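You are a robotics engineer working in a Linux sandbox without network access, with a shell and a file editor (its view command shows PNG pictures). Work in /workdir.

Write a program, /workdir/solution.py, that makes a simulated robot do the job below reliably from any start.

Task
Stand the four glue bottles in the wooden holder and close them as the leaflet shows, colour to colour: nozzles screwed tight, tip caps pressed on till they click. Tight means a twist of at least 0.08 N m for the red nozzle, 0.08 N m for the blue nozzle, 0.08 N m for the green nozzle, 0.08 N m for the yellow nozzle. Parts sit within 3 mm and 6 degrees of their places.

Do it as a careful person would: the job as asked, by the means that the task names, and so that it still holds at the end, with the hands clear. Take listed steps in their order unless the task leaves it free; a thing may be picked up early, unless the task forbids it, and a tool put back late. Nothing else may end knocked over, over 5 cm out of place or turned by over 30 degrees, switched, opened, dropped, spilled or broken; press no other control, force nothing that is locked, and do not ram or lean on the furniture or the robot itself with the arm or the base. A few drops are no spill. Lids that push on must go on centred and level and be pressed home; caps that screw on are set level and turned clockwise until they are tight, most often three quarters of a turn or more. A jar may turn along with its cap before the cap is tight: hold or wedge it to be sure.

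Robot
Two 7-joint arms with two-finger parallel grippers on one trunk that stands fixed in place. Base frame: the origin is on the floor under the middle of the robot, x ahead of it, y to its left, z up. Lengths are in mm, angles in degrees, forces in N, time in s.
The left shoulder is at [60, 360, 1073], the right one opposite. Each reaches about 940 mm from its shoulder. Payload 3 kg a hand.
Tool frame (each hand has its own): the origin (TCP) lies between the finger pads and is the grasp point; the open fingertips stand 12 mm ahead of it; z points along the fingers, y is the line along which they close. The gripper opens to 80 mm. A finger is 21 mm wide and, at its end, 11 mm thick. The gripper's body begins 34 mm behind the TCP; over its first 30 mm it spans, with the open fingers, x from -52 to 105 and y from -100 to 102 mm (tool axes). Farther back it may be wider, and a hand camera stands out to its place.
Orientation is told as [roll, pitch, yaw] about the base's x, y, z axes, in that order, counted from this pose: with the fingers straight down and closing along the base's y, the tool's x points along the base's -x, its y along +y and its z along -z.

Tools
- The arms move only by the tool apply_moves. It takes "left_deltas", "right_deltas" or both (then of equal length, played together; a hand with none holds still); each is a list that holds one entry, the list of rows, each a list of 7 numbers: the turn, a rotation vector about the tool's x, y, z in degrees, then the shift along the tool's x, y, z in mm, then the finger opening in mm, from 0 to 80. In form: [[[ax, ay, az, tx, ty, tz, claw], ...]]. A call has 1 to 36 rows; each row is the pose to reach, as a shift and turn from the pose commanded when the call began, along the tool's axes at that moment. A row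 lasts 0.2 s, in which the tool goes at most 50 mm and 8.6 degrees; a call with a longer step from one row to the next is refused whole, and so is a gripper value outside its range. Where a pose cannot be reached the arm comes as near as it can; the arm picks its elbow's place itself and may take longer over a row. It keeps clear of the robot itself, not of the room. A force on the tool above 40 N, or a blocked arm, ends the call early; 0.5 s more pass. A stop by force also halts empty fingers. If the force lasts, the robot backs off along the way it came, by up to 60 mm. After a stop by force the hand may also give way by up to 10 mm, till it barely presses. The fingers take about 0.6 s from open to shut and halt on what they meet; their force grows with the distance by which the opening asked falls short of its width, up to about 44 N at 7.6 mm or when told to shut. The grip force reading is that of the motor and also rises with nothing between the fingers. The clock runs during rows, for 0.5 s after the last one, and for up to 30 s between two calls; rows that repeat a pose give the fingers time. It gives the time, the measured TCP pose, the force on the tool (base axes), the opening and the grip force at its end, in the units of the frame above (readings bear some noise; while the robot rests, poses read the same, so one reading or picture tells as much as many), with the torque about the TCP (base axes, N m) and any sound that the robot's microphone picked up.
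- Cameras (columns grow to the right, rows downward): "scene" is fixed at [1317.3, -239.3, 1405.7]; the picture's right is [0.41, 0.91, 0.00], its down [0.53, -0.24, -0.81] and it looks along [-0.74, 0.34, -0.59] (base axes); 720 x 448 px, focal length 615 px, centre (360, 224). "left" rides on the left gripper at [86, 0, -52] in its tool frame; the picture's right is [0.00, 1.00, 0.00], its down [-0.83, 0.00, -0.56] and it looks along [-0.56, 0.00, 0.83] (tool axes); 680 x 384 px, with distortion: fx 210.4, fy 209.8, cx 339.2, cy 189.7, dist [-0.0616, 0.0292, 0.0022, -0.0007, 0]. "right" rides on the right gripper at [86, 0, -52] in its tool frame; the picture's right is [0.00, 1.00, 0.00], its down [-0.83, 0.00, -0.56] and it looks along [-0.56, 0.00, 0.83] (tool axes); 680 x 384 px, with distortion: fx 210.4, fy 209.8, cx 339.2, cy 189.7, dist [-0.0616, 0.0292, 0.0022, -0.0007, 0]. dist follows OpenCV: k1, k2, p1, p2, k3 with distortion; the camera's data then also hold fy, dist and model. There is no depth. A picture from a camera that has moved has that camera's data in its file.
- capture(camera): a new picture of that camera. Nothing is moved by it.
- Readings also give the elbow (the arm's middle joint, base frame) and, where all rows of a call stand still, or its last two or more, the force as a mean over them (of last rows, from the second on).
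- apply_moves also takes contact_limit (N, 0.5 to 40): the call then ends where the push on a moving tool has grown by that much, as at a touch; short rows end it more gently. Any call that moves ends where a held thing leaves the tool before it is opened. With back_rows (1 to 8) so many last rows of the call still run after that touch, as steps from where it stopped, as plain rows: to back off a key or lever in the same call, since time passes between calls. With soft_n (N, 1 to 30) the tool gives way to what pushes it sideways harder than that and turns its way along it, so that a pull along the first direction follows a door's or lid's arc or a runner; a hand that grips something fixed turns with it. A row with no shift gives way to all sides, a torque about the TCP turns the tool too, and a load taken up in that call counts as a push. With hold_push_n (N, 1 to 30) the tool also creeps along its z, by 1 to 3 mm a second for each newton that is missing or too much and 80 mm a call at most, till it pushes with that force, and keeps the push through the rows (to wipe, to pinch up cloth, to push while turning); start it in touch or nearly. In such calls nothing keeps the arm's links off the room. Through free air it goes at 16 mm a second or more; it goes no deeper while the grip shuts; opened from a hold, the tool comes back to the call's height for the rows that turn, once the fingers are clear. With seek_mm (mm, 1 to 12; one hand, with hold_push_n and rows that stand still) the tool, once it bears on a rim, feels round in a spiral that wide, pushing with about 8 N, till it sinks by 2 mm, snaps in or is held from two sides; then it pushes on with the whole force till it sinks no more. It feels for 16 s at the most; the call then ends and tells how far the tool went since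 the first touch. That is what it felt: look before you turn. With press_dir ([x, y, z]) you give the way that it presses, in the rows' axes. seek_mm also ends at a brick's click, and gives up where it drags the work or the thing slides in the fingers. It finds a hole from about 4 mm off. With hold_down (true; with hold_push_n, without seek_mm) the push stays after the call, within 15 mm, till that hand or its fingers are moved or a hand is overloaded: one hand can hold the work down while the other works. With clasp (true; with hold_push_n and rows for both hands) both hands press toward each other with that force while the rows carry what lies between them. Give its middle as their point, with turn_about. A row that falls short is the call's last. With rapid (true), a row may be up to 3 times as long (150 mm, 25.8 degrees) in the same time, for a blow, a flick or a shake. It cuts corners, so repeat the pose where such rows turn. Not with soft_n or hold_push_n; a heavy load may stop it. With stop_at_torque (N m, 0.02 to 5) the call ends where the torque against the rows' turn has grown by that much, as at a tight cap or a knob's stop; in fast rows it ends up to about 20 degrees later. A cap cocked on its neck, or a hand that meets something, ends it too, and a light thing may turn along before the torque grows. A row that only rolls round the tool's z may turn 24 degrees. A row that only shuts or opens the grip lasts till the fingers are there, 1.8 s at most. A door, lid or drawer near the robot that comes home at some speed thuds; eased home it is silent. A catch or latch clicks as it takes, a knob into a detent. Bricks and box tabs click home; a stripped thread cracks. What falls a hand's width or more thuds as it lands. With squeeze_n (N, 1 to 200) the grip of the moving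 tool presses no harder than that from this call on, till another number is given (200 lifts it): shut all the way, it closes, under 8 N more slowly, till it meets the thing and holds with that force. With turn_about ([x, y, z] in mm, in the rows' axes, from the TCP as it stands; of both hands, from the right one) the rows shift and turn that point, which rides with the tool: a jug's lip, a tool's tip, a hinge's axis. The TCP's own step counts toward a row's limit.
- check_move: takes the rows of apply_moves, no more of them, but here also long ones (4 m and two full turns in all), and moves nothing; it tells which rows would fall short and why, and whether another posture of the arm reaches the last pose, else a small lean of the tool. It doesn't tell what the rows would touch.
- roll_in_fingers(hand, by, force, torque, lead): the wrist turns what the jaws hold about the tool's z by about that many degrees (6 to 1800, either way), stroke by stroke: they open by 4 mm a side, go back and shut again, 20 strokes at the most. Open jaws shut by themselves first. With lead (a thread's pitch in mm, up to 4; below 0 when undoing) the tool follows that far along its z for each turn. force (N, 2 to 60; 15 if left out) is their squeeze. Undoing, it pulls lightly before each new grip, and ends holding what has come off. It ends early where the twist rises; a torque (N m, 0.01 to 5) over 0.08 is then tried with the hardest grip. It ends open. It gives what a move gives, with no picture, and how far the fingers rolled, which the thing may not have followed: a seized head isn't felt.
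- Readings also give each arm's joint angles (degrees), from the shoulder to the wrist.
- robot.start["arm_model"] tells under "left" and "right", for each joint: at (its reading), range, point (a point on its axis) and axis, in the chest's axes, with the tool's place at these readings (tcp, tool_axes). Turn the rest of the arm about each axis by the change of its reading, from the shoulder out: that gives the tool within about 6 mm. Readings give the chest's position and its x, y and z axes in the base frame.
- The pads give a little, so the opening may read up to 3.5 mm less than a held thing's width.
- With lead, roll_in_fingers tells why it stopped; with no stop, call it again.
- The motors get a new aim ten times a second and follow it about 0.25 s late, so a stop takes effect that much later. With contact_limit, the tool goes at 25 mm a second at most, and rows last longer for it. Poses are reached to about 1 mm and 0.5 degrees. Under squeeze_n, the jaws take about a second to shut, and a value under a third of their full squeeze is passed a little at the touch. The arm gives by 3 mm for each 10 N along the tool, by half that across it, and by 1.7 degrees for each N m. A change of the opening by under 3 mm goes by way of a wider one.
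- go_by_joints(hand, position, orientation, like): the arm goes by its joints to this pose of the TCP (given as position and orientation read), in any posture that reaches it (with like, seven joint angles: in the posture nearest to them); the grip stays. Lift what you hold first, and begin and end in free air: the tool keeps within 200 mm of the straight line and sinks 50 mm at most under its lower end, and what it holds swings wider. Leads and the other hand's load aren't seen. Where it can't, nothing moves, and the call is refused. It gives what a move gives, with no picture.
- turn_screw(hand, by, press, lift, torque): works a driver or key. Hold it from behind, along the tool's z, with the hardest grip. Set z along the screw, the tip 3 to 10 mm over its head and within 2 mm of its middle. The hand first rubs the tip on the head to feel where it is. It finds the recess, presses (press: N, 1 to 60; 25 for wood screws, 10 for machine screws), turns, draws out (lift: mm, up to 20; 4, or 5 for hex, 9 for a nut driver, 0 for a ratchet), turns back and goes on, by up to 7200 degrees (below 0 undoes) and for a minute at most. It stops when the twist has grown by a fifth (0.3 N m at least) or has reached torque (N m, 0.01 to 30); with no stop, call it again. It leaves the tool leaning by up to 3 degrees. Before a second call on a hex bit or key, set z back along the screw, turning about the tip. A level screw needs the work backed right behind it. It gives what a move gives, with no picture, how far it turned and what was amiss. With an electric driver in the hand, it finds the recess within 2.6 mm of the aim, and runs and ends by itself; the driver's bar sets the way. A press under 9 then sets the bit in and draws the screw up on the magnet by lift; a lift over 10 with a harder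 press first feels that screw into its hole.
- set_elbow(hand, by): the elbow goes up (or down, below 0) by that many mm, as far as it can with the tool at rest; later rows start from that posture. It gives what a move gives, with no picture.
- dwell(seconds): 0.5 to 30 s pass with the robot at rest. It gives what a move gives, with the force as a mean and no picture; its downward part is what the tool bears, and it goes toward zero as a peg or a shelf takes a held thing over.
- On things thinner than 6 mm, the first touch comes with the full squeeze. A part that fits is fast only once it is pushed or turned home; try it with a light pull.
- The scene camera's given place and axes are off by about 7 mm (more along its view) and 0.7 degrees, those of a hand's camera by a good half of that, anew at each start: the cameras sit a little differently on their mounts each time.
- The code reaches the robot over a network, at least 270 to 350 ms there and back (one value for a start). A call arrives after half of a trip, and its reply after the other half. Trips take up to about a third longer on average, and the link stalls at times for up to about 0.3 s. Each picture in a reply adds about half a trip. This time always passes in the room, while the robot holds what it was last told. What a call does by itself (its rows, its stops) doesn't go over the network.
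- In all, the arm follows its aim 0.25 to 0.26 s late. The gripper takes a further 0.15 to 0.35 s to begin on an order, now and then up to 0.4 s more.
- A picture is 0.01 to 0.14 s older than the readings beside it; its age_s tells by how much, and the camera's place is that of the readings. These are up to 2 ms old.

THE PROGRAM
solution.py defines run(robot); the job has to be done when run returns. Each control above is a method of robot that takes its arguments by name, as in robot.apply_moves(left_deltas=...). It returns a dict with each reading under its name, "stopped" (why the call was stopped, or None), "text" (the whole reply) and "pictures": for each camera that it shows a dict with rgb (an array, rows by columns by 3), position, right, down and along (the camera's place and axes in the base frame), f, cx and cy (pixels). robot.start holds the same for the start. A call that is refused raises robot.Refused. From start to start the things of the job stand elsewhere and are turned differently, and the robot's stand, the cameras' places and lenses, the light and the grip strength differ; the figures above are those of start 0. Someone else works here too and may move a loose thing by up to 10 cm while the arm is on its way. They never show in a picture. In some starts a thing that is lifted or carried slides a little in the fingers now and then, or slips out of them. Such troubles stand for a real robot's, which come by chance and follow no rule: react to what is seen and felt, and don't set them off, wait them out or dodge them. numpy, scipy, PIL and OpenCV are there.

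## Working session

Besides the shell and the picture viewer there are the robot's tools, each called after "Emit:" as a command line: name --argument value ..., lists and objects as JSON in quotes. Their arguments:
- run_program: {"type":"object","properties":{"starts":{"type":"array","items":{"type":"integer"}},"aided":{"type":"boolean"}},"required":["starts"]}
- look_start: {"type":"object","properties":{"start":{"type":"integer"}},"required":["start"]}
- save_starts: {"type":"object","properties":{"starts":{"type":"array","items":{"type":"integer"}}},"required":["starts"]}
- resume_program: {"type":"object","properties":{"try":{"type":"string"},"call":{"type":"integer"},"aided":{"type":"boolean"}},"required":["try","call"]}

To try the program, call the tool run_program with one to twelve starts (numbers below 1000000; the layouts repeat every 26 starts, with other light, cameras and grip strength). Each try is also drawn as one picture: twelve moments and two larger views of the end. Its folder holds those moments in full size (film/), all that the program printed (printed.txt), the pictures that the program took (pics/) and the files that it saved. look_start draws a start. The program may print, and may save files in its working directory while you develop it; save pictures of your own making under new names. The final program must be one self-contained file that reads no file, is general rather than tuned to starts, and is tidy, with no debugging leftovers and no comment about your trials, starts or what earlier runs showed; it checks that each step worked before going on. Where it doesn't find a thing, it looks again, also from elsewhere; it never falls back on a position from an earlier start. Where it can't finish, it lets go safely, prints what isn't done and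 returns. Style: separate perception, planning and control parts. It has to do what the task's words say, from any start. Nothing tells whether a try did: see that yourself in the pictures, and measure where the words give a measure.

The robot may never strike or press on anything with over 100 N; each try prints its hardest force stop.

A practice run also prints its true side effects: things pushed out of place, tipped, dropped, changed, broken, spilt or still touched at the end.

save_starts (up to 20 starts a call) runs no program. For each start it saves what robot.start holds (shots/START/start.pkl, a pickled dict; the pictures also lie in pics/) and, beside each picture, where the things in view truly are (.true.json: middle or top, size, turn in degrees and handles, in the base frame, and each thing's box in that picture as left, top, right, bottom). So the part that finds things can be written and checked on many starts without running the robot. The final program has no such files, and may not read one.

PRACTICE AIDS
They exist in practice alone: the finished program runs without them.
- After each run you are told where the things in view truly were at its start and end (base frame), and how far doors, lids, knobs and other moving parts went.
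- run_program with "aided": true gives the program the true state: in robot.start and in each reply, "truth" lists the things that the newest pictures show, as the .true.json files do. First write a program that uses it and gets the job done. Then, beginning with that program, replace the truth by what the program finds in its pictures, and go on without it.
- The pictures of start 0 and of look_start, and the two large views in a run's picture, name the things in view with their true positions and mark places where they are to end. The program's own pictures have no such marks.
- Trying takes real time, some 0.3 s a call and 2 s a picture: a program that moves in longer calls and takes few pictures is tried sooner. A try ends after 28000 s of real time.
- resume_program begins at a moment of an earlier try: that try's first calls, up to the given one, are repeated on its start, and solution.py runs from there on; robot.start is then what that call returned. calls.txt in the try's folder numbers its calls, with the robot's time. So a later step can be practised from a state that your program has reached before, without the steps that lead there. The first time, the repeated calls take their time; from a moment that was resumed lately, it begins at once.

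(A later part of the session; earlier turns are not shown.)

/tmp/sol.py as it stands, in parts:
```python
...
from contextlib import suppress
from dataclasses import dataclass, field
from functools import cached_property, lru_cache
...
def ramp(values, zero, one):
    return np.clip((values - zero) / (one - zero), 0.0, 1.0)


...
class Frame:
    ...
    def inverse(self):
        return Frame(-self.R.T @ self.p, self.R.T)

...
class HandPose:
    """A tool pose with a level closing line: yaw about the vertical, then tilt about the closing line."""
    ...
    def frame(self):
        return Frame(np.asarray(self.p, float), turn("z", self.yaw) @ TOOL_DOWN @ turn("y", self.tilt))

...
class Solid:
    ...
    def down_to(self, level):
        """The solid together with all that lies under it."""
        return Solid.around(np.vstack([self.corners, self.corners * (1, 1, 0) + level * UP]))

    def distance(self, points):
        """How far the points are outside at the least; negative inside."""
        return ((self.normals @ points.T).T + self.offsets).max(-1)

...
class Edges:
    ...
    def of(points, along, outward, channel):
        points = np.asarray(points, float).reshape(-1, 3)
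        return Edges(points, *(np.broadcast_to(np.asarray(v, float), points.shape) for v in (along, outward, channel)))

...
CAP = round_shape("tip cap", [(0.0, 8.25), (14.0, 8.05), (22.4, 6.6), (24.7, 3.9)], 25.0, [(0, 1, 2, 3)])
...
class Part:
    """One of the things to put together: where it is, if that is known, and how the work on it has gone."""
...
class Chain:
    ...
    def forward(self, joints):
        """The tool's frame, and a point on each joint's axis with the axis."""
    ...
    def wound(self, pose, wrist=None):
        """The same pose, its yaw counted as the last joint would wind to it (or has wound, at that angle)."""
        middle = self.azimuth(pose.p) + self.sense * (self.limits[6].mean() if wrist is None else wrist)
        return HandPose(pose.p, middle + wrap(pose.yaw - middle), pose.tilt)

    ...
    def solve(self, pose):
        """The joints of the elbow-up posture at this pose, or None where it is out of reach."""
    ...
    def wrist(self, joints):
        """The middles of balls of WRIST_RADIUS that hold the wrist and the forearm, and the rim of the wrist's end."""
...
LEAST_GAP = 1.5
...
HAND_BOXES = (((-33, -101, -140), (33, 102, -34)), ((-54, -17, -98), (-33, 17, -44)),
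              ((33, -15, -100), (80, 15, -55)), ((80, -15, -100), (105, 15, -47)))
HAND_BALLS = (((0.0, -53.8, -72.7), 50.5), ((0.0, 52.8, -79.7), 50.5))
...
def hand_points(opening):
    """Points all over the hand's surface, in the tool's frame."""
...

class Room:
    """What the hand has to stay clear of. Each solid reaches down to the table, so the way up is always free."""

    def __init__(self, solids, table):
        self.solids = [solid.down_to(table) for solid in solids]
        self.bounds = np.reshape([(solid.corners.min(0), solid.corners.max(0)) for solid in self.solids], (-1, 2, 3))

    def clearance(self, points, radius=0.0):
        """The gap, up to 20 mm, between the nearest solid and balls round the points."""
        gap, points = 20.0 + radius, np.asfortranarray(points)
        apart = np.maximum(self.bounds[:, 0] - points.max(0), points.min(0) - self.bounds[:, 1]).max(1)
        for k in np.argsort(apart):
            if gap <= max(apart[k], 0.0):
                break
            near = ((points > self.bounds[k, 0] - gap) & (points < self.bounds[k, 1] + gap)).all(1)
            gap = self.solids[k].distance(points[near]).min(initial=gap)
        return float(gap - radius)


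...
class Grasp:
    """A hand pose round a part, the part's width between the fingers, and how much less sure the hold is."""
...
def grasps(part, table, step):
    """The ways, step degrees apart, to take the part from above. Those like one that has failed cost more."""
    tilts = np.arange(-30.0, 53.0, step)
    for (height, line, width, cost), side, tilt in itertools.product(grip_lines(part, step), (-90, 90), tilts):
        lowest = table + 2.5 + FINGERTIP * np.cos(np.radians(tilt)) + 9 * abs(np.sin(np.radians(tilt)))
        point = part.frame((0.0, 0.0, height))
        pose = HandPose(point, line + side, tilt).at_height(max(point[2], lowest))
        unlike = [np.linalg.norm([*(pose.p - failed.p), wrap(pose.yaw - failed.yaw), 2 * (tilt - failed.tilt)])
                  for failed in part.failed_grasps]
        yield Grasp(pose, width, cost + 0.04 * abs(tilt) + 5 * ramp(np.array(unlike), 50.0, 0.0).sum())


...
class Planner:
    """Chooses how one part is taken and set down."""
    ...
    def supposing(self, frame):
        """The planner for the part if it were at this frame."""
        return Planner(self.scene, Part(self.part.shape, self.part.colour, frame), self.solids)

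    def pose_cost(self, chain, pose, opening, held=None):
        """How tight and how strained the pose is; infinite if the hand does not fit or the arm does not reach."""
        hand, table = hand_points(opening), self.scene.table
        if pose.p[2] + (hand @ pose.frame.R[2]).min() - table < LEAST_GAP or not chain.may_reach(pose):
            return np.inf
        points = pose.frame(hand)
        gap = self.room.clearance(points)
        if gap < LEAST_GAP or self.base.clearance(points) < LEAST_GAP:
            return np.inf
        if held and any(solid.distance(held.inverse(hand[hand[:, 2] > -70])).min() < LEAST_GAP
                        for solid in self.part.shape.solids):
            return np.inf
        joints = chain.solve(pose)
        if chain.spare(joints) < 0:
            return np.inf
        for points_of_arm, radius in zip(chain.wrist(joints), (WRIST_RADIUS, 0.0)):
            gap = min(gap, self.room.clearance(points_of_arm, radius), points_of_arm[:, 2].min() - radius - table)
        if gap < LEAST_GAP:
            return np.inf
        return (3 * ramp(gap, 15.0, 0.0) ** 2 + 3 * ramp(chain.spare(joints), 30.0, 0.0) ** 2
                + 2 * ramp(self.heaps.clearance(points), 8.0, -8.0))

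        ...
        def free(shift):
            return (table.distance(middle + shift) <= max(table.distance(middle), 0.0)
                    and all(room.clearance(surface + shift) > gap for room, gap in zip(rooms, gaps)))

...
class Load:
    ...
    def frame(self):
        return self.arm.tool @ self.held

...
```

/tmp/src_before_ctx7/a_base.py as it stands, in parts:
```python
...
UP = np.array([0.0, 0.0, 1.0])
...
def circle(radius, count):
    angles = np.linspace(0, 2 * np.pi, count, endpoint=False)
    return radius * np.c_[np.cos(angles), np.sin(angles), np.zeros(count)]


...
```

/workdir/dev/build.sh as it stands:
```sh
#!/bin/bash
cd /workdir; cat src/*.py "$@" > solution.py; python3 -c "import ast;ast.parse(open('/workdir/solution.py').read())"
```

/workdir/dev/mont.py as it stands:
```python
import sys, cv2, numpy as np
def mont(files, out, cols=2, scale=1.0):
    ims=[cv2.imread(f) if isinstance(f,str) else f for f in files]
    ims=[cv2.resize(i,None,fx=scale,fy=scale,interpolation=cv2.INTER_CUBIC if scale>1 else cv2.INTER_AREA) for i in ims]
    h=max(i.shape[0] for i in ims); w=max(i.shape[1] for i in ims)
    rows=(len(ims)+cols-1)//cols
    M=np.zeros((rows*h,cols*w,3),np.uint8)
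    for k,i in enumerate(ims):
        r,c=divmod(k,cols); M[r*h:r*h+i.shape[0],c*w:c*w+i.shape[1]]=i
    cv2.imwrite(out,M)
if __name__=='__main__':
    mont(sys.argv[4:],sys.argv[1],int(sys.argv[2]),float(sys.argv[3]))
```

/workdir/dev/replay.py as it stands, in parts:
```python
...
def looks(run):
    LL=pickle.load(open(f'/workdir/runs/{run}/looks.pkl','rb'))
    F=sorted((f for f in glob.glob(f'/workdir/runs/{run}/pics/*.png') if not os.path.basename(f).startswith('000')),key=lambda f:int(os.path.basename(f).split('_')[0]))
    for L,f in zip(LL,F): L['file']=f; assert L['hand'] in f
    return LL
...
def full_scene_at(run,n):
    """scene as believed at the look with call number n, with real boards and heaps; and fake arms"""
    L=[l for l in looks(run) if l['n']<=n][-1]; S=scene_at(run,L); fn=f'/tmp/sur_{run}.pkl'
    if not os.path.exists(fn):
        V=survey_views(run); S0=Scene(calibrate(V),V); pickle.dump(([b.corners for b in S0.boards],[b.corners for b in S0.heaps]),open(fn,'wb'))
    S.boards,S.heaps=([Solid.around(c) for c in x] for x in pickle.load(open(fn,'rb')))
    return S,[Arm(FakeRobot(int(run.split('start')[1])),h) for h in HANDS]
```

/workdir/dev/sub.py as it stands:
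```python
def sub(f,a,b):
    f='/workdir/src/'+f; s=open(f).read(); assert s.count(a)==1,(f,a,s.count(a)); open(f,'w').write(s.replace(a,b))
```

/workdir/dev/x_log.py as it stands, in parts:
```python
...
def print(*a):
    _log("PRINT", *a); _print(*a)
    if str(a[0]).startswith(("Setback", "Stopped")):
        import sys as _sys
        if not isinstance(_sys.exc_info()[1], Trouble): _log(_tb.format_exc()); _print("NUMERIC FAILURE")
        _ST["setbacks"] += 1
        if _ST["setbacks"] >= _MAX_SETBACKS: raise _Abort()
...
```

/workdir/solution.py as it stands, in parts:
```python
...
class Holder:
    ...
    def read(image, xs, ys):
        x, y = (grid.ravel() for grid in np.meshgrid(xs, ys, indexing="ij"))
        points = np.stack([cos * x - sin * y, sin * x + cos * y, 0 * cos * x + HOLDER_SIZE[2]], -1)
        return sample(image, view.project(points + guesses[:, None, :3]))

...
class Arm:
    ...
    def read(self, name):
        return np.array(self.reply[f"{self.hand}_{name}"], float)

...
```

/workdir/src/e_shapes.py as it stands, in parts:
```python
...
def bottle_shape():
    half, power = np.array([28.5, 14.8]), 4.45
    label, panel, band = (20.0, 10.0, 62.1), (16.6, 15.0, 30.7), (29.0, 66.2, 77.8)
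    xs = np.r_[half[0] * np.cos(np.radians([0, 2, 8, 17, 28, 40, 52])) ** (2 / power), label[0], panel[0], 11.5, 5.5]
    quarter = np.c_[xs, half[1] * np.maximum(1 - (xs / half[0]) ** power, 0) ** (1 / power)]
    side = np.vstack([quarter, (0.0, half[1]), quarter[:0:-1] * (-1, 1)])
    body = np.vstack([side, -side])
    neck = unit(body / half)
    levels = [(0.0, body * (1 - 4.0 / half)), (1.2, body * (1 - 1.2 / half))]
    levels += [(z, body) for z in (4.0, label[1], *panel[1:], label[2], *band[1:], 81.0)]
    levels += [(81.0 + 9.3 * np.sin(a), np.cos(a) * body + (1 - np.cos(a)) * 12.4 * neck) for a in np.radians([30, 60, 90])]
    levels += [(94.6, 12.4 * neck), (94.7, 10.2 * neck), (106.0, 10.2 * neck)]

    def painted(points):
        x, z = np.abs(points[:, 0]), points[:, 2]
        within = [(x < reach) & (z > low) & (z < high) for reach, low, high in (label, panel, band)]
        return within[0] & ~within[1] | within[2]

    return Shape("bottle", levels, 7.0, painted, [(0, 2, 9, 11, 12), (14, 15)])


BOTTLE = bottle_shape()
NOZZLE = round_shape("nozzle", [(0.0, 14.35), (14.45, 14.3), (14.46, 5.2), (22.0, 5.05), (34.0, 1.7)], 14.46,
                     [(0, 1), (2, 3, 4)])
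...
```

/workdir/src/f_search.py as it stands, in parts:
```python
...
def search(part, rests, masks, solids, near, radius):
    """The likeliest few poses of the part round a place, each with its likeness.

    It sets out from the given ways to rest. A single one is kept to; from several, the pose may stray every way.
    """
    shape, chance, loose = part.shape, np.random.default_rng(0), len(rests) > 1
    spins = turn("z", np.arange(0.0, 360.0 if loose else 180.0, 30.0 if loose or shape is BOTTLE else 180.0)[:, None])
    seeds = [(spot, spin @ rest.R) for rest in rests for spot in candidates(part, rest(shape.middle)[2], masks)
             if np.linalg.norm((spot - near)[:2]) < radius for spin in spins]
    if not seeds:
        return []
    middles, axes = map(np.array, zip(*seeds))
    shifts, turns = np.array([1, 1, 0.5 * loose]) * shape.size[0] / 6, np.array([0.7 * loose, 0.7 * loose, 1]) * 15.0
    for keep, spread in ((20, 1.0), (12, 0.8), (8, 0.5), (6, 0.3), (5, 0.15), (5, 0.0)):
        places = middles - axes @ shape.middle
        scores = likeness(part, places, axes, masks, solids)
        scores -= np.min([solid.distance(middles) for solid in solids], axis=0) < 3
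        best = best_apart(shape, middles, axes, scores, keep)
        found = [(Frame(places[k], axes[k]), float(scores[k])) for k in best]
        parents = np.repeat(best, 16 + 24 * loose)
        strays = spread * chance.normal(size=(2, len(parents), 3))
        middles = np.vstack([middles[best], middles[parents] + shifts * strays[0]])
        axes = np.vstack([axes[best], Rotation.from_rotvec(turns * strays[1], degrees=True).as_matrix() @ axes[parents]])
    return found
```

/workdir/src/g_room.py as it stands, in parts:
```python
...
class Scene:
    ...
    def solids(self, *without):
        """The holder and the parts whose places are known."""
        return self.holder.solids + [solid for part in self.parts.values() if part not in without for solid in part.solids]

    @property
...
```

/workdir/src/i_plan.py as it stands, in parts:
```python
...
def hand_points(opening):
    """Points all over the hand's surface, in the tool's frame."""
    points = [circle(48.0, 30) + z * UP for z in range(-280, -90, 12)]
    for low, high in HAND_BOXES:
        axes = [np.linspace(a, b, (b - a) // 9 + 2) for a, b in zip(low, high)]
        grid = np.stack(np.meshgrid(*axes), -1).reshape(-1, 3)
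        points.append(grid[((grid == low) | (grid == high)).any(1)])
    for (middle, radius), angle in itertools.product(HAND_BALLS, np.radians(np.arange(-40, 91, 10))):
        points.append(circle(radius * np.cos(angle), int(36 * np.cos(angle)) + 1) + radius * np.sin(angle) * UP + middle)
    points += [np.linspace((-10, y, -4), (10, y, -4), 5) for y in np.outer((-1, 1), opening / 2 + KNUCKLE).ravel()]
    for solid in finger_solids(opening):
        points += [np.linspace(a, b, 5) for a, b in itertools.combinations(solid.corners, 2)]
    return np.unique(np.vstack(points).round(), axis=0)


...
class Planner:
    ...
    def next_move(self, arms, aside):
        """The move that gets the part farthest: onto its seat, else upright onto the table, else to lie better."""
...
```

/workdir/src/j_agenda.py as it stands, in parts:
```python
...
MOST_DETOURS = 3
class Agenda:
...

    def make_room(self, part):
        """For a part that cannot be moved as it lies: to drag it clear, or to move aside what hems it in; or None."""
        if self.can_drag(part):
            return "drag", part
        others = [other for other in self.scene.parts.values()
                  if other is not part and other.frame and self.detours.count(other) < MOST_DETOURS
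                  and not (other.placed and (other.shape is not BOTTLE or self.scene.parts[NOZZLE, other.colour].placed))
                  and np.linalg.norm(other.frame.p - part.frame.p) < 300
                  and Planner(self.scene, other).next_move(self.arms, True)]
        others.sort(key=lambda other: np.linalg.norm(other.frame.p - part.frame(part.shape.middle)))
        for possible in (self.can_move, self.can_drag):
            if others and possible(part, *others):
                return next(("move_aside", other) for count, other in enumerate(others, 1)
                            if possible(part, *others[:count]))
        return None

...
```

```bash
cd /workdir/dev; cat > s2.py <<'E'
from replay import *
np.set_printoptions(precision=1,suppress=True,linewidth=200)
run='031_start10'
S,arms=full_scene_at(run,239)
for p in S.parts.values(): print(p,p.frame and p.frame.p, p.placed)
print(S.holder.frame.p,S.holder.frame.yaw)
for h in S.heaps: print('heap',h.corners.min(0),h.corners.max(0))
p=S.parts[CAP,'green']; pl=Planner(S,p); a=arms[0]
for z,t in ((783.6,37.5),(758.2,37.5)):
    pose=a.chain.wound(HandPose(np.array([386.6,-60,z]),45,t)); hp=hand_points(32.); pts=pose.frame(hp); j=a.chain.solve(pose)
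    print(j, 'table',pts[:,2].min()-740,hp[pts[:,2].argmin()],'room',pl.room.clearance(pts),'heap',pl.heaps.clearance(pts),[ (pl.room.clearance(x,r),x[:,2].min()-r-740) for x,r in zip(a.chain.wrist(j),(54,0))])
    print(a.chain.forward(j)[1]); print('wrist',a.chain.wrist(j)[0])
    for k,s in enumerate(pl.room.solids):
        d=s.distance(pts)
        if d.min()<20: print('  solid',k,s.corners.min(0),s.corners.max(0),d.min(),hp[d.argmin()],pts[d.argmin()])
    for s in p.solids:
        d=s.distance(pts); print('  own',d.min(),hp[d.argmin()])
L=[l for l in looks(run) if l['n']==239][0]; print(L['file'])
for t in L['truth']: print(t['name'],t['centre'],t['tilt'])
E
python3 s2.py; grep -n "^#239\|^#24[01]" ../runs/031_start10/log.txt | cut -c1-200; sed -n 239,244p ../runs/031_start10/calls.txt | cut -c1-300; ls ../runs/031_start10/film
```

```text
red bottle [516.2  -5.9 748.7] True
blue bottle [561.  -50.3 748.7] True
green bottle [604.9 -96.8 748.7] True
yellow bottle [ 650.9 -141.3  748.7] True
red nozzle [ 360.5 -117.3  740.7] False
blue nozzle [ 632.9 -267.3  740.7] False
green nozzle [604.8 -96.8 845. ] True
yellow nozzle [ 482.6 -191.6  740.7] False
red tip cap [ 560.5 -214.5  740.7] False
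blue tip cap [630.3  29.8 740.7] False
green tip cap [381.  -65.9 748.9] False
yellow tip cap [ 489.3 -134.4  740.7] False
[583.1 -74.2 740.7] -45.04564407233704
heap [ 631.7 -418.1  740.7] [ 851.1 -142.2  760.5]
heap [ 843.3 -216.5  740.7] [ 881.5 -170.8  760. ]
[ 44.4  31.1   0.  123.4  60.2  44.5  38. ] table 28.60090705542666 [ -9. -27.  12.] room 8.46217311343014 heap 20.0 [(20.0, np.float64(190.46238397980176)), (20.0, np.float64(255.47807956126223))]
[[  59.9  360.1 1072.8]
 [  59.9  360.1 1072.8]
 [ 176.5  246.  1343.5]
 [ 227.   196.6 1300.9]
 [ 398.5   28.5  990.1]
 [ 398.5   28.5  990.1]
 [ 429.6  -16.9  862.9]]
wrist [[ 395.3   42.   984.5]
 [ 404.9    1.4 1001.3]
 [ 414.4  -39.2 1018.1]
 [ 364.2   62.1 1052.2]
 [ 329.9   95.7 1114.4]
 [ 295.6  129.3 1176.6]
 [ 376.9    8.  1074.7]]
  solid 0 [ 463.2 -194.2  740.7] [703.1  45.9 778.5] 13.452256528673388 [-54. -17. -52.] [451.3 -19.3 792. ]
  solid 2 [489.6 -32.3 740.7] [542.8  20.5 839. ] 8.46217311343014 [-44. -54. -98.] [491.7 -31.3 834.6]
  solid 3 [506.  -16.1 740.7] [526.4   4.3 854.7] 13.997014450812685 [ -33.  -57. -131.] [501.8 -25.4 867.4]
  solid 5 [550.8 -60.5 740.7] [571.2 -40.1 854.7] 18.578262761106316 [ -33. -101. -131.] [532.9 -56.5 867.4]
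  own 17.118776464520977 [-9. 16. 12.]
[ 44.6  34.8   0.  121.7  62.2  43.4  35.5] table 3.2009070554266827 [ -9. -27.  12.] room 4.4849926608812325 heap 20.0 [(20.0, np.float64(166.7949983316704)), (20.0, np.float64(228.17017630562214))]
[[  59.9  360.1 1072.8]
 [  59.9  360.1 1072.8]
 [ 188.3  233.5 1332.4]
 [ 236.5  185.9 1285.3]
 [ 399.3   25.1  966.1]
 [ 399.3   25.1  966.1]
 [ 429.6  -16.8  837.5]]
wrist [[ 395.5   38.6  960.8]
 [ 406.8   -2.   976.7]
 [ 418.1  -42.5  992.5]
 [ 366.7   57.2 1029.9]
 [ 334.2   89.4 1093.8]
 [ 301.6  121.6 1157.6]
 [ 381.8    3.1 1051.1]]
  solid 0 [ 463.2 -194.2  740.7] [703.1  45.9 778.5] 4.534480372421285 [-54. -17. -67.] [457.8 -12.9 778.5]
  solid 1 [ 446.4 -211.   740.7] [719.9  62.7 748.7] 16.81287691140983 [-54. -17. -44.] [447.9 -22.8 760.2]
  solid 2 [489.6 -32.3 740.7] [542.8  20.5 839. ] 4.4849926608812325 [ -33.  -57. -122.] [497.9 -29.3 834.9]
  solid 3 [506.  -16.1 740.7] [526.4   4.3 854.7] 8.615842309267123 [ -33.  -57. -140.] [505.7 -21.5 849.2]
  solid 4 [534.3 -76.7 740.7] [587.6 -23.9 839. ] 7.589278529420142 [ -33. -101. -122.] [529.  -60.4 834.9]
  solid 5 [550.8 -60.5 740.7] [571.2 -40.1 854.7] 13.870614545340231 [ -33. -101. -140.] [536.8 -52.6 849.2]
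  own 7.579022035576713 [  0. -16.  12.]
/workdir/runs/031_start10/pics/277_left.png
red-labelled glue bottle [516.0, -6.0, 801.0] 0
blue-labelled glue bottle [561.0, -51.0, 801.0] 0
green-labelled glue bottle [605.0, -97.0, 801.0] 0
yellow-labelled glue bottle [651.0, -142.0, 801.0] 0
red nozzle [362.0, -123.0, 757.0] 0
red tip cap [561.0, -214.0, 752.0] 0
blue nozzle [633.0, -267.0, 757.0] 0
blue tip cap [630.0, 30.0, 752.0] 0
green nozzle [605.0, -97.0, 861.0] 0
green tip cap [389.0, -58.0, 748.0] 90
yellow nozzle [481.0, -197.0, 757.0] 0
yellow tip cap [490.0, -135.0, 752.0] 0
white pouch bundle [693.0, -346.0, 748.0] 0
yellow pouch bundle [788.0, -251.0, 748.0] 0
277:#239    look left [387.7 -59.4 804.5] q [ 40.  28.   4. 125.  56.  44.  41.]
278:#239    refit green tip cap F[381.  -65.9 748.9]y-45l90.0 4.0 -> fit F[380.  -66.2 748.9]y-46l90.0 a0.95 n43 TRUE 389 -58 737 y135 t90 
279:#239 > grip left green tip cap GH[386.9 -59.7 758.2]y45t37.5w16 t=573.1
280:#240    settle H[386.9 -59.7 795.2]y45t37.5 1.20 -> None | [387.4 -59.3 795.5] F[ 0.1  0.2 -0.8] op32.3 gf0.2   
281:#241    lower 758.2 3.0 5.0 -> True | [386.3 -60.4 783.6] F[-1.8 -1.3  1.5] op32.3 gf0.0  stopped in row 7  
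282:#241    took green tip cap M 5.7 left GH[387.4 -59.5 758.2]y45t37.5w16 seat F[604.8 -96.8 861. ]y45l0.0
283:#241 PRINT Setback: the hand met something over the green tip cap.
284:#241 > recover t=577.2
239 573.4 s capture
240 575.1 s apply_moves
241 577.2 s apply_moves
242 578.6 s apply_moves
243 580.5 s apply_moves
244 582.3 s apply_moves
00_0s.png
01_25s.png
02_75s.png
03_107s.png
04_136s.png
05_173s.png
06_235s.png
07_299s.png
08_373s.png
09_534s.png
10_662s.png
11_783s.png
```

```bash
cd /workdir/dev; cat sub.py; cat > e1.py <<'E'
from sub import sub
sub('i_plan', '''class Room:
    """What the hand has to stay clear of. Each solid reaches down to the table, so the way up is always free."""

    def __init__(self, solids, table):
        self.solids = [solid.down_to(table) for solid in solids]
''', '''def body_gap(points):
    """How far the nearest of these points, in the tool's frame, is from the hand's body."""
    boxes = [np.linalg.norm(points - np.clip(points, low, high), axis=1) for low, high in HAND_BOXES]
    balls = [np.linalg.norm(points - middle, axis=1) - radius for middle, radius in HAND_BALLS]
    return float(np.min(boxes + balls))


class Room:
    """What the hand has to stay clear of. Each solid reaches down to the table, so the way up is always free."""

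    def __init__(self, solids, table):
        self.solids = [solid.down_to(table) for solid in solids]
        self.peaks = np.array([solid.corners[solid.corners[:, 2].argmax()] for solid in solids])
''')
sub('i_plan', '''        gap = self.room.clearance(points)
        if gap < LEAST_GAP or self.base''', '''        gap = min(self.room.clearance(points), body_gap(pose.frame.inverse(self.room.peaks)))
        if gap < LEAST_GAP or self.base''')
sub('i_plan', '''    """The ways, step degrees apart, to take the part from above. Those like one that has failed cost more."""
''', '''    """The ways, step degrees apart, to take the part from above.

    Those like one that has failed cost more, and those like two are left out.
    """
''')
sub('i_plan', '''        yield Grasp(pose, width, cost + 0.04 * abs(tilt) + 5 * ramp(np.array(unlike), 50.0, 0.0).sum())
''', '''        failures = ramp(np.array(unlike), 50.0, 0.0).sum()
        if failures < 1.4:
            yield Grasp(pose, width, cost + 0.04 * abs(tilt) + 5 * failures)
''')
sub('i_plan', '''        return Planner(self.scene, Part(self.part.shape, self.part.colour, frame), self.solids)
''', '''        return Planner(self.scene, replace(self.part, frame=frame), self.solids)
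''')
sub('a_base', 'from dataclasses import dataclass, field', 'from dataclasses import dataclass, field, replace')
E
python3 e1.py; cd ..; dev/build.sh; awk 'length>120{print FILENAME": "FNR": "length}' src/*.py; cat dev/p13.py; cat dev/load.py
```

```text
def sub(f,a,b):
    f='/workdir/src/'+f; s=open(f).read(); assert s.count(a)==1,(f,a,s.count(a)); open(f,'w').write(s.replace(a,b))
src/e_shapes.py: 77: 124
src/f_search.py: 77: 121
src/g_room.py: 105: 123
src/i_plan.py: 29: 121
src/j_agenda.py: 50: 121
from load import *
class FakeRobot:
    def __init__(s,n): s.start=start(n)
def fake_scene(s):
    h=max(filter(None,map(spot_holder,start_views(s))),key=lambda f:f[1].agreement)[0]
    H=Holder(Frame.upright(*h.frame.p[:2]+(2,2),740,round(h.frame.yaw/45)*45),h.order)
    S=Scene.__new__(Scene); S.holder=H; S.table=740.; T=truth(s)
    S.parts={(p.shape,p.colour):p for p in parts_of(T)}
    for sh in SHAPES:
        for c in H.order: S.parts.setdefault((sh,c),Part(sh,c))
    S.boards=[Solid.around(H.frame([(u,250+z*.6+w,z) for u in (-330,700) for z in (0,400) for w in (0,6)])).down_to(740)]
    S.heaps=[Solid.box((240,-170,0),(300,210,18)).at(H.frame)]
    S.standing_room=[p.frame.p for p in S.parts.values() if p.frame]
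    return S
class FakeWorker:
    def __init__(w,s): w.scene=fake_scene(s); w.arms=[Arm(FakeRobot(s),h) for h in HANDS]; w.o=[]
    def tag(w,pl,r):
        c,a,g=r; j=a.chain.solve(g.pose); gap=min(pl.room.clearance(g.pose.frame(hand_points(g.opening))),pl.room.clearance(a.chain.wrist(j)[0],WRIST_RADIUS),pl.room.clearance(a.chain.wrist(j)[1])); e=a.chain.spare(j)
        return f"{a.hand[0]}{'W' if g.width>50 else ''}{g.pose.tilt or ''}"+(f'g{gap:.0f}' if gap<7 else '')+(f'e{e:.0f}' if e<12 else '')
    def recover(w): pass
    def seek(w,p): w.o.append(f'SEEK[{p}]'); raise Trouble('x')
    def move_aside(w,p):
        pl=Planner(w.scene,p); m=pl.next_move(w.arms,True)
        if m is None: w.o.append('NOASIDE'); return
        tag=w.tag(pl,(m.cost,m.arm,m.grasp))
        p.frame=pl.placing(m.arm.chain,m.grasp.pose.frame.inverse@p.frame,m.grasp.opening,m.seats,m.grasp.pose.yaw)[1]
        w.o.append(f'ASIDE[{p} {tag} {w.scene.holder.frame.inverse(p.frame.p)[:2].round()}]')
    def assemble(w,p):
        S=w.scene
        if p.frame:
            pl=Planner(S,p); m=pl.carrying(w.arms,[S.seat(p,SET)])
            if not m.arm and p.setbacks<1: w.o.append(f'LATER[{p}]'); raise Trouble('x')
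            w.o.append(w.tag(pl,(m.cost,m.arm,m.grasp)) if m.arm else f'NONE[{p}]')
        p.frame=S.seat(p,HOME); p.placed=p.done=True
        if p.shape is NOZZLE and not Planner(S,p).from_above(w.arms,p.frame((0,0,14.5)),44): w.o.append('NOSCREW')
def one(s):
    w=FakeWorker(s); t=time.time(); sol.print=lambda *a:None; work_through(w,Agenda(w.scene,w.arms))
    return ' '.join([str(s),*w.o,'%.0fs'%(time.time()-t)])
if __name__=='__main__':
    from multiprocessing import Pool
    with Pool(2) as P:
        for r in P.imap(one,list(map(int,sys.argv[1:]))): print(r,flush=True)
import sys,glob,json,pickle,types,os,time,re
import numpy as np, cv2
sys.path.insert(0,'/workdir/dev')
from mont import mont
np.set_printoptions(precision=2,suppress=True,linewidth=200)
os.system('cat /workdir/src/*.py > /tmp/sol.py')
sys.path.insert(0,'/tmp')
from sol import *
import sol
HAND_CAMERA = Frame(np.array([86.4, 0.0, -52.2]), turn("y", -34.2) @ turn("z", 90.0))
def pic(path):
    j=json.load(open(path[:-4]+'.json')); j['rgb']=cv2.imread(path)[...,::-1].copy(); return j
def pic_tool(p):
    axes=np.array([p["right"],p["down"],p["along"]],float).T
    return Frame(np.array(p['position'],float),Rotation.from_matrix(axes).as_matrix())@HAND_CAMERA.inverse
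def truth(s):
    T={}
    for c in ['scene','left','right']:
        for t in json.load(open(f'/workdir/shots/{s%26}/pics/000_{c}.true.json'))['things']: T[t['name']]=t
    return T
def start(s): return pickle.load(open(f'/workdir/shots/{s%26}/start.pkl','rb'))
def start_views(s):
    d=start(s)['pictures']
    return [View(d[c],Mount(d[c],pic_tool(d[c])),pic_tool(d[c]),80) for c in HANDS]
def run_views(d,mounts=None,opening=80):
    V=[]; mounts=mounts or {}
    D=[np.array(m.split(),float) for m in re.findall(r'cam \[([^\]]*)\]',open(f'/workdir/runs/{d}/printed.txt').read())]
    for f in sorted(glob.glob(f'/workdir/runs/{d}/pics/*.png')):
        c=f[:-4].split('_')[-1]
        if c=='scene': continue
        p=pic(f); tool=pic_tool(p)
        if c not in mounts: mounts[c]=Mount(p,tool)
        name=os.path.basename(f)[:-4]
        if D and not name.startswith('000'): tool=tool@Frame.step(-D.pop(0))
        v=View(p,mounts[c],tool,opening); v.name=name; v.hand=c; V.append(v)
    return V,mounts
def calibrated(d):
    V,M=run_views(d)
    fn=f'/tmp/cal_{d}.pkl'
    if os.path.exists(fn):
        hp,hy,order,E=pickle.load(open(fn,'rb'))
        for c in E: M[c].error=Frame.step(E[c])
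        return V,M,Holder(Frame.upright(*hp,hy),order)
    holder=calibrate(V)
    pickle.dump((holder.frame.p,holder.frame.yaw,holder.order,{c:M[c].error.change for c in M}),open(fn,'wb'))
    return V,M,holder
def parts_of(T):
    P=[]
    for n,t in T.items():
        for k,S in (('labelled',BOTTLE),('nozzle',NOZZLE),('tip cap',CAP)):
            if k in n: P.append(Part(S,n.replace('-',' ').split()[0],Frame.upright(*t['centre'][:2],t['foot_top_z'][0],t['yaw'])))
    return P
def crop(view,part,frame=None,size=60,out=300,trace=None,gain=1.3):
    frame=frame or part.frame
    uv=view.project(frame(part.shape.seams)); c=(uv.min(0)+uv.max(0))/2; size=max(np.ptp(uv,axis=0).max()*1.25,20)
    s=out/size; A=np.array([[s,0,out/2-s*c[0]],[0,s,out/2-s*c[1]]])
    im=cv2.warpAffine(np.clip(view.rgb[...,::-1]*gain,0,255).astype(np.uint8),A,(out,out),flags=cv2.INTER_CUBIC)
    e=part.edges(frame.inverse(view.camera.p))
    for p in view.project(frame(e.points))*s+A[:,2]: cv2.circle(im,tuple(int(x*8) for x in p),8,(255,0,255),-1,cv2.LINE_AA,3)
    if trace is not None:
        for p in trace.found*s+A[:,2]: cv2.circle(im,tuple(int(x*8) for x in p),6,(255,255,0),-1,cv2.LINE_AA,3)
    return imTraceback (most recent call last):
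  File "/workdir/dev/e1.py", line 2, in <module>
    sub('i_plan', '''class Room:
    ~~~^^^^^^^^^^^^^^^^^^^^^^^^^
        """What the hand has to stay clear of. Each solid reaches down to the table, so the way up is always free."""
        ^^^^^^^^^^^^^^^^^^^^^^^^^^^^^^^^^^^^^^^^^^^^^^^^^^^^^^^^^^^^^^^^^^^^^^^^^^^^^^^^^^^^^^^^^^^^^^^^^^^^^^^^^^^^^
    ...<15 lines>...
            self.peaks = np.array([solid.corners[solid.corners[:, 2].argmax()] for solid in solids])
            ^^^^^^^^^^^^^^^^^^^^^^^^^^^^^^^^^^^^^^^^^^^^^^^^^^^^^^^^^^^^^^^^^^^^^^^^^^^^^^^^^^^^^^^^
    ''')
    ^^^^
  File "/workdir/dev/sub.py", line 2, in sub
    f='/workdir/src/'+f; s=open(f).read(); assert s.count(a)==1,(f,a,s.count(a)); open(f,'w').write(s.replace(a,b))
                           ~~~~^^^
FileNotFoundError: [Errno 2] No such file or directory: '/workdir/src/i_plan'
```

```bash
cd /workdir/dev; sed -i "s/sub('i_plan'/sub('i_plan.py'/; s/sub('a_base'/sub('a_base.py'/" e1.py; python3 e1.py
cat > e2.py <<'E'
from sub import sub
sub('e_shapes.py','''    levels += [(81.0 + 9.3 * np.sin(a), np.cos(a) * body + (1 - np.cos(a)) * 12.4 * neck) for a in np.radians([30, 60, 90])]
''','''    levels += [(81.0 + 9.3 * np.sin(angle), np.cos(angle) * body + (1 - np.cos(angle)) * 12.4 * neck)
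               for angle in np.radians([30, 60, 90])]
''')
sub('f_search.py','''        axes = np.vstack([axes[best], Rotation.from_rotvec(turns * strays[1], degrees=True).as_matrix() @ axes[parents]])
''','''        twists = Rotation.from_rotvec(turns * strays[1], degrees=True).as_matrix()
        axes = np.vstack([axes[best], twists @ axes[parents]])
''')
sub('g_room.py','''        return self.holder.solids + [solid for part in self.parts.values() if part not in without for solid in part.solids]
''','''        parts = [part for part in self.parts.values() if part not in without]
        return self.holder.solids + [solid for part in parts for solid in part.solids]
''')
sub('i_plan.py','''        points.append(circle(radius * np.cos(angle), int(36 * np.cos(angle)) + 1) + radius * np.sin(angle) * UP + middle)
''','''        ring = circle(radius * np.cos(angle), int(36 * np.cos(angle)) + 1)
        points.append(ring + radius * np.sin(angle) * UP + middle)
''')
sub('j_agenda.py','''        others = [other for other in self.scene.parts.values()
                  if other is not part and other.frame and self.detours.count(other) < MOST_DETOURS
                  and not (other.placed and (other.shape is not BOTTLE or self.scene.parts[NOZZLE, other.colour].placed))
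                  and np.linalg.norm(other.frame.p - part.frame.p) < 300
                  and Planner(self.scene, other).next_move(self.arms, True)]
''','''        others = [other for other in self.scene.parts.values() if other is not part and other.frame
                  and np.linalg.norm(other.frame.p - part.frame.p) < 300 and self.can_move_aside(other)]
''')
sub('j_agenda.py','''    def make_room(self, part):
''','''    def can_move_aside(self, part):
        """Loose parts may be moved aside, and bottles that have no nozzle yet."""
        built_in = part.placed and (part.shape is not BOTTLE or self.scene.parts[NOZZLE, part.colour].placed)
        return (not built_in and self.detours.count(part) < MOST_DETOURS
                and Planner(self.scene, part).next_move(self.arms, True) is not None)

    def make_room(self, part):
''')
E
python3 e2.py; cd ..; dev/build.sh; awk 'length>120{print FILENAME": "FNR": "length}' src/*.py; python3 -m pyflakes solution.py 2>&1 | head; cd dev; time timeout 570 python3 p13.py $(seq 0 25)
```

```text
python3.13: No module named pyflakes
0 l ASIDE[blue tip cap l-22.5g5e7 [109. 132.]] r-22.5 lW l l l r-7.5g4 l r l r l 26s
1 l l r-22.5 l l r l l-22.5 l l l l 15s
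2 l l7.5 r l r l l l l l l l-7.5 18s
3 lg4 r l l r l r l-30.0 l r r r 27s
4 ASIDE[red nozzle l-25.0g7e3 [  71. -157.]] l l rW35.0e5 r r r r r l-30.0g4e9 l l-15.0 r7.5 50s
5 l r l l l-22.5 l r-15.0 l l r r l 24s
6 r r l l15.0 r7.5 l7.5 r l r r r r 32s
7 l r r-7.5 r l l7.5 l7.5 l l45.0g6 l l15.0 l 29s
8 l r l l r-15.0 l l l7.5 l l l l7.5 23s
9 l r r l l r r-15.0 r-7.5 r l l r-30.0 25s
10 l l r-7.5 l l r r l l l l7.5 l 24s
11 l15.0 l r rg6 l r l r l l l-30.0 l 23s
12 l7.5 r l l r-30.0 l l l l-7.5 l r l-15.0 28s
13 l r r r r-22.5 l l l-22.5 l l l l7.5 36s
14 l r l r r l r l r r-7.5 l r 33s
15 l r-7.5 r r l r l r l r7.5 l r 44s
16 l l l l30.0 r l-22.5 l r-30.0g6 r r-22.5 l r-30.0 29s
17 l r l l r l-7.5 l l l l r-15.0 l 34s
18 l r7.5 l r-7.5 l7.5 l l l-22.5 r l7.5 l r-15.0 32s
19 l r rg6 l r l l7.5 r7.5 l l7.5 l l-22.5 36s
20 r r r r r r l7.5 r r l l r-22.5 34s
21 ASIDE[blue tip cap r-7.5 [-119.  130.]] l30.0e6 l r22.5 r l l l r l45.0 l l-7.5 r 42s
22 r r l l l l r-22.5 l-22.5 r l7.5 l l 35s
23 l7.5 r r rg6 r r l-22.5 r rg7 r l l7.5 37s
24 r r l r-15.0 r l l22.5 l7.5 l7.5 r l-30.0g4 l 31s
25 ASIDE[red nozzle l-7.5 [ 71. -96.]] l r l r r l r-22.5g5 l7.5 l-15.0 l l r 25s
real	6m59.267s
user	13m14.239s
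sys	0m1.159s
```

```bash
cd /workdir; dev/build.sh; python3 - <<'E'
import ast,re,collections
s=open('solution.py').read(); t=ast.parse(s)
words=collections.Counter(re.findall(r'[A-Za-z_]\w*',s))
names=set()
for n in ast.walk(t):
    if isinstance(n,(ast.FunctionDef,ast.ClassDef)): names.add(n.name)
    elif isinstance(n,ast.Name) and isinstance(n.ctx,ast.Store): names.add(n.id)
    elif isinstance(n,ast.Attribute) and isinstance(n.ctx,ast.Store): names.add(n.attr)
    elif isinstance(n,ast.alias): names.add(n.asname or n.name)
print([n for n in names if words[n]<2])
for f in ast.walk(t):
    if isinstance(f,ast.FunctionDef):
        st={n.id for n in ast.walk(f) if isinstance(n,ast.Name) and isinstance(n.ctx,ast.Store)}|{a.arg for a in f.args.args}
        ld={n.id for n in ast.walk(f) if isinstance(n,ast.Name) and isinstance(n.ctx,ast.Load)}
        u=st-ld-{'_','self'}
        if u: print(f.name,u)
E
dev/build.sh dev/x_log.py
```

```text
['__str__', 'run', '__getitem__', '__call__', '__matmul__', 'length']
edges {'length'}
```

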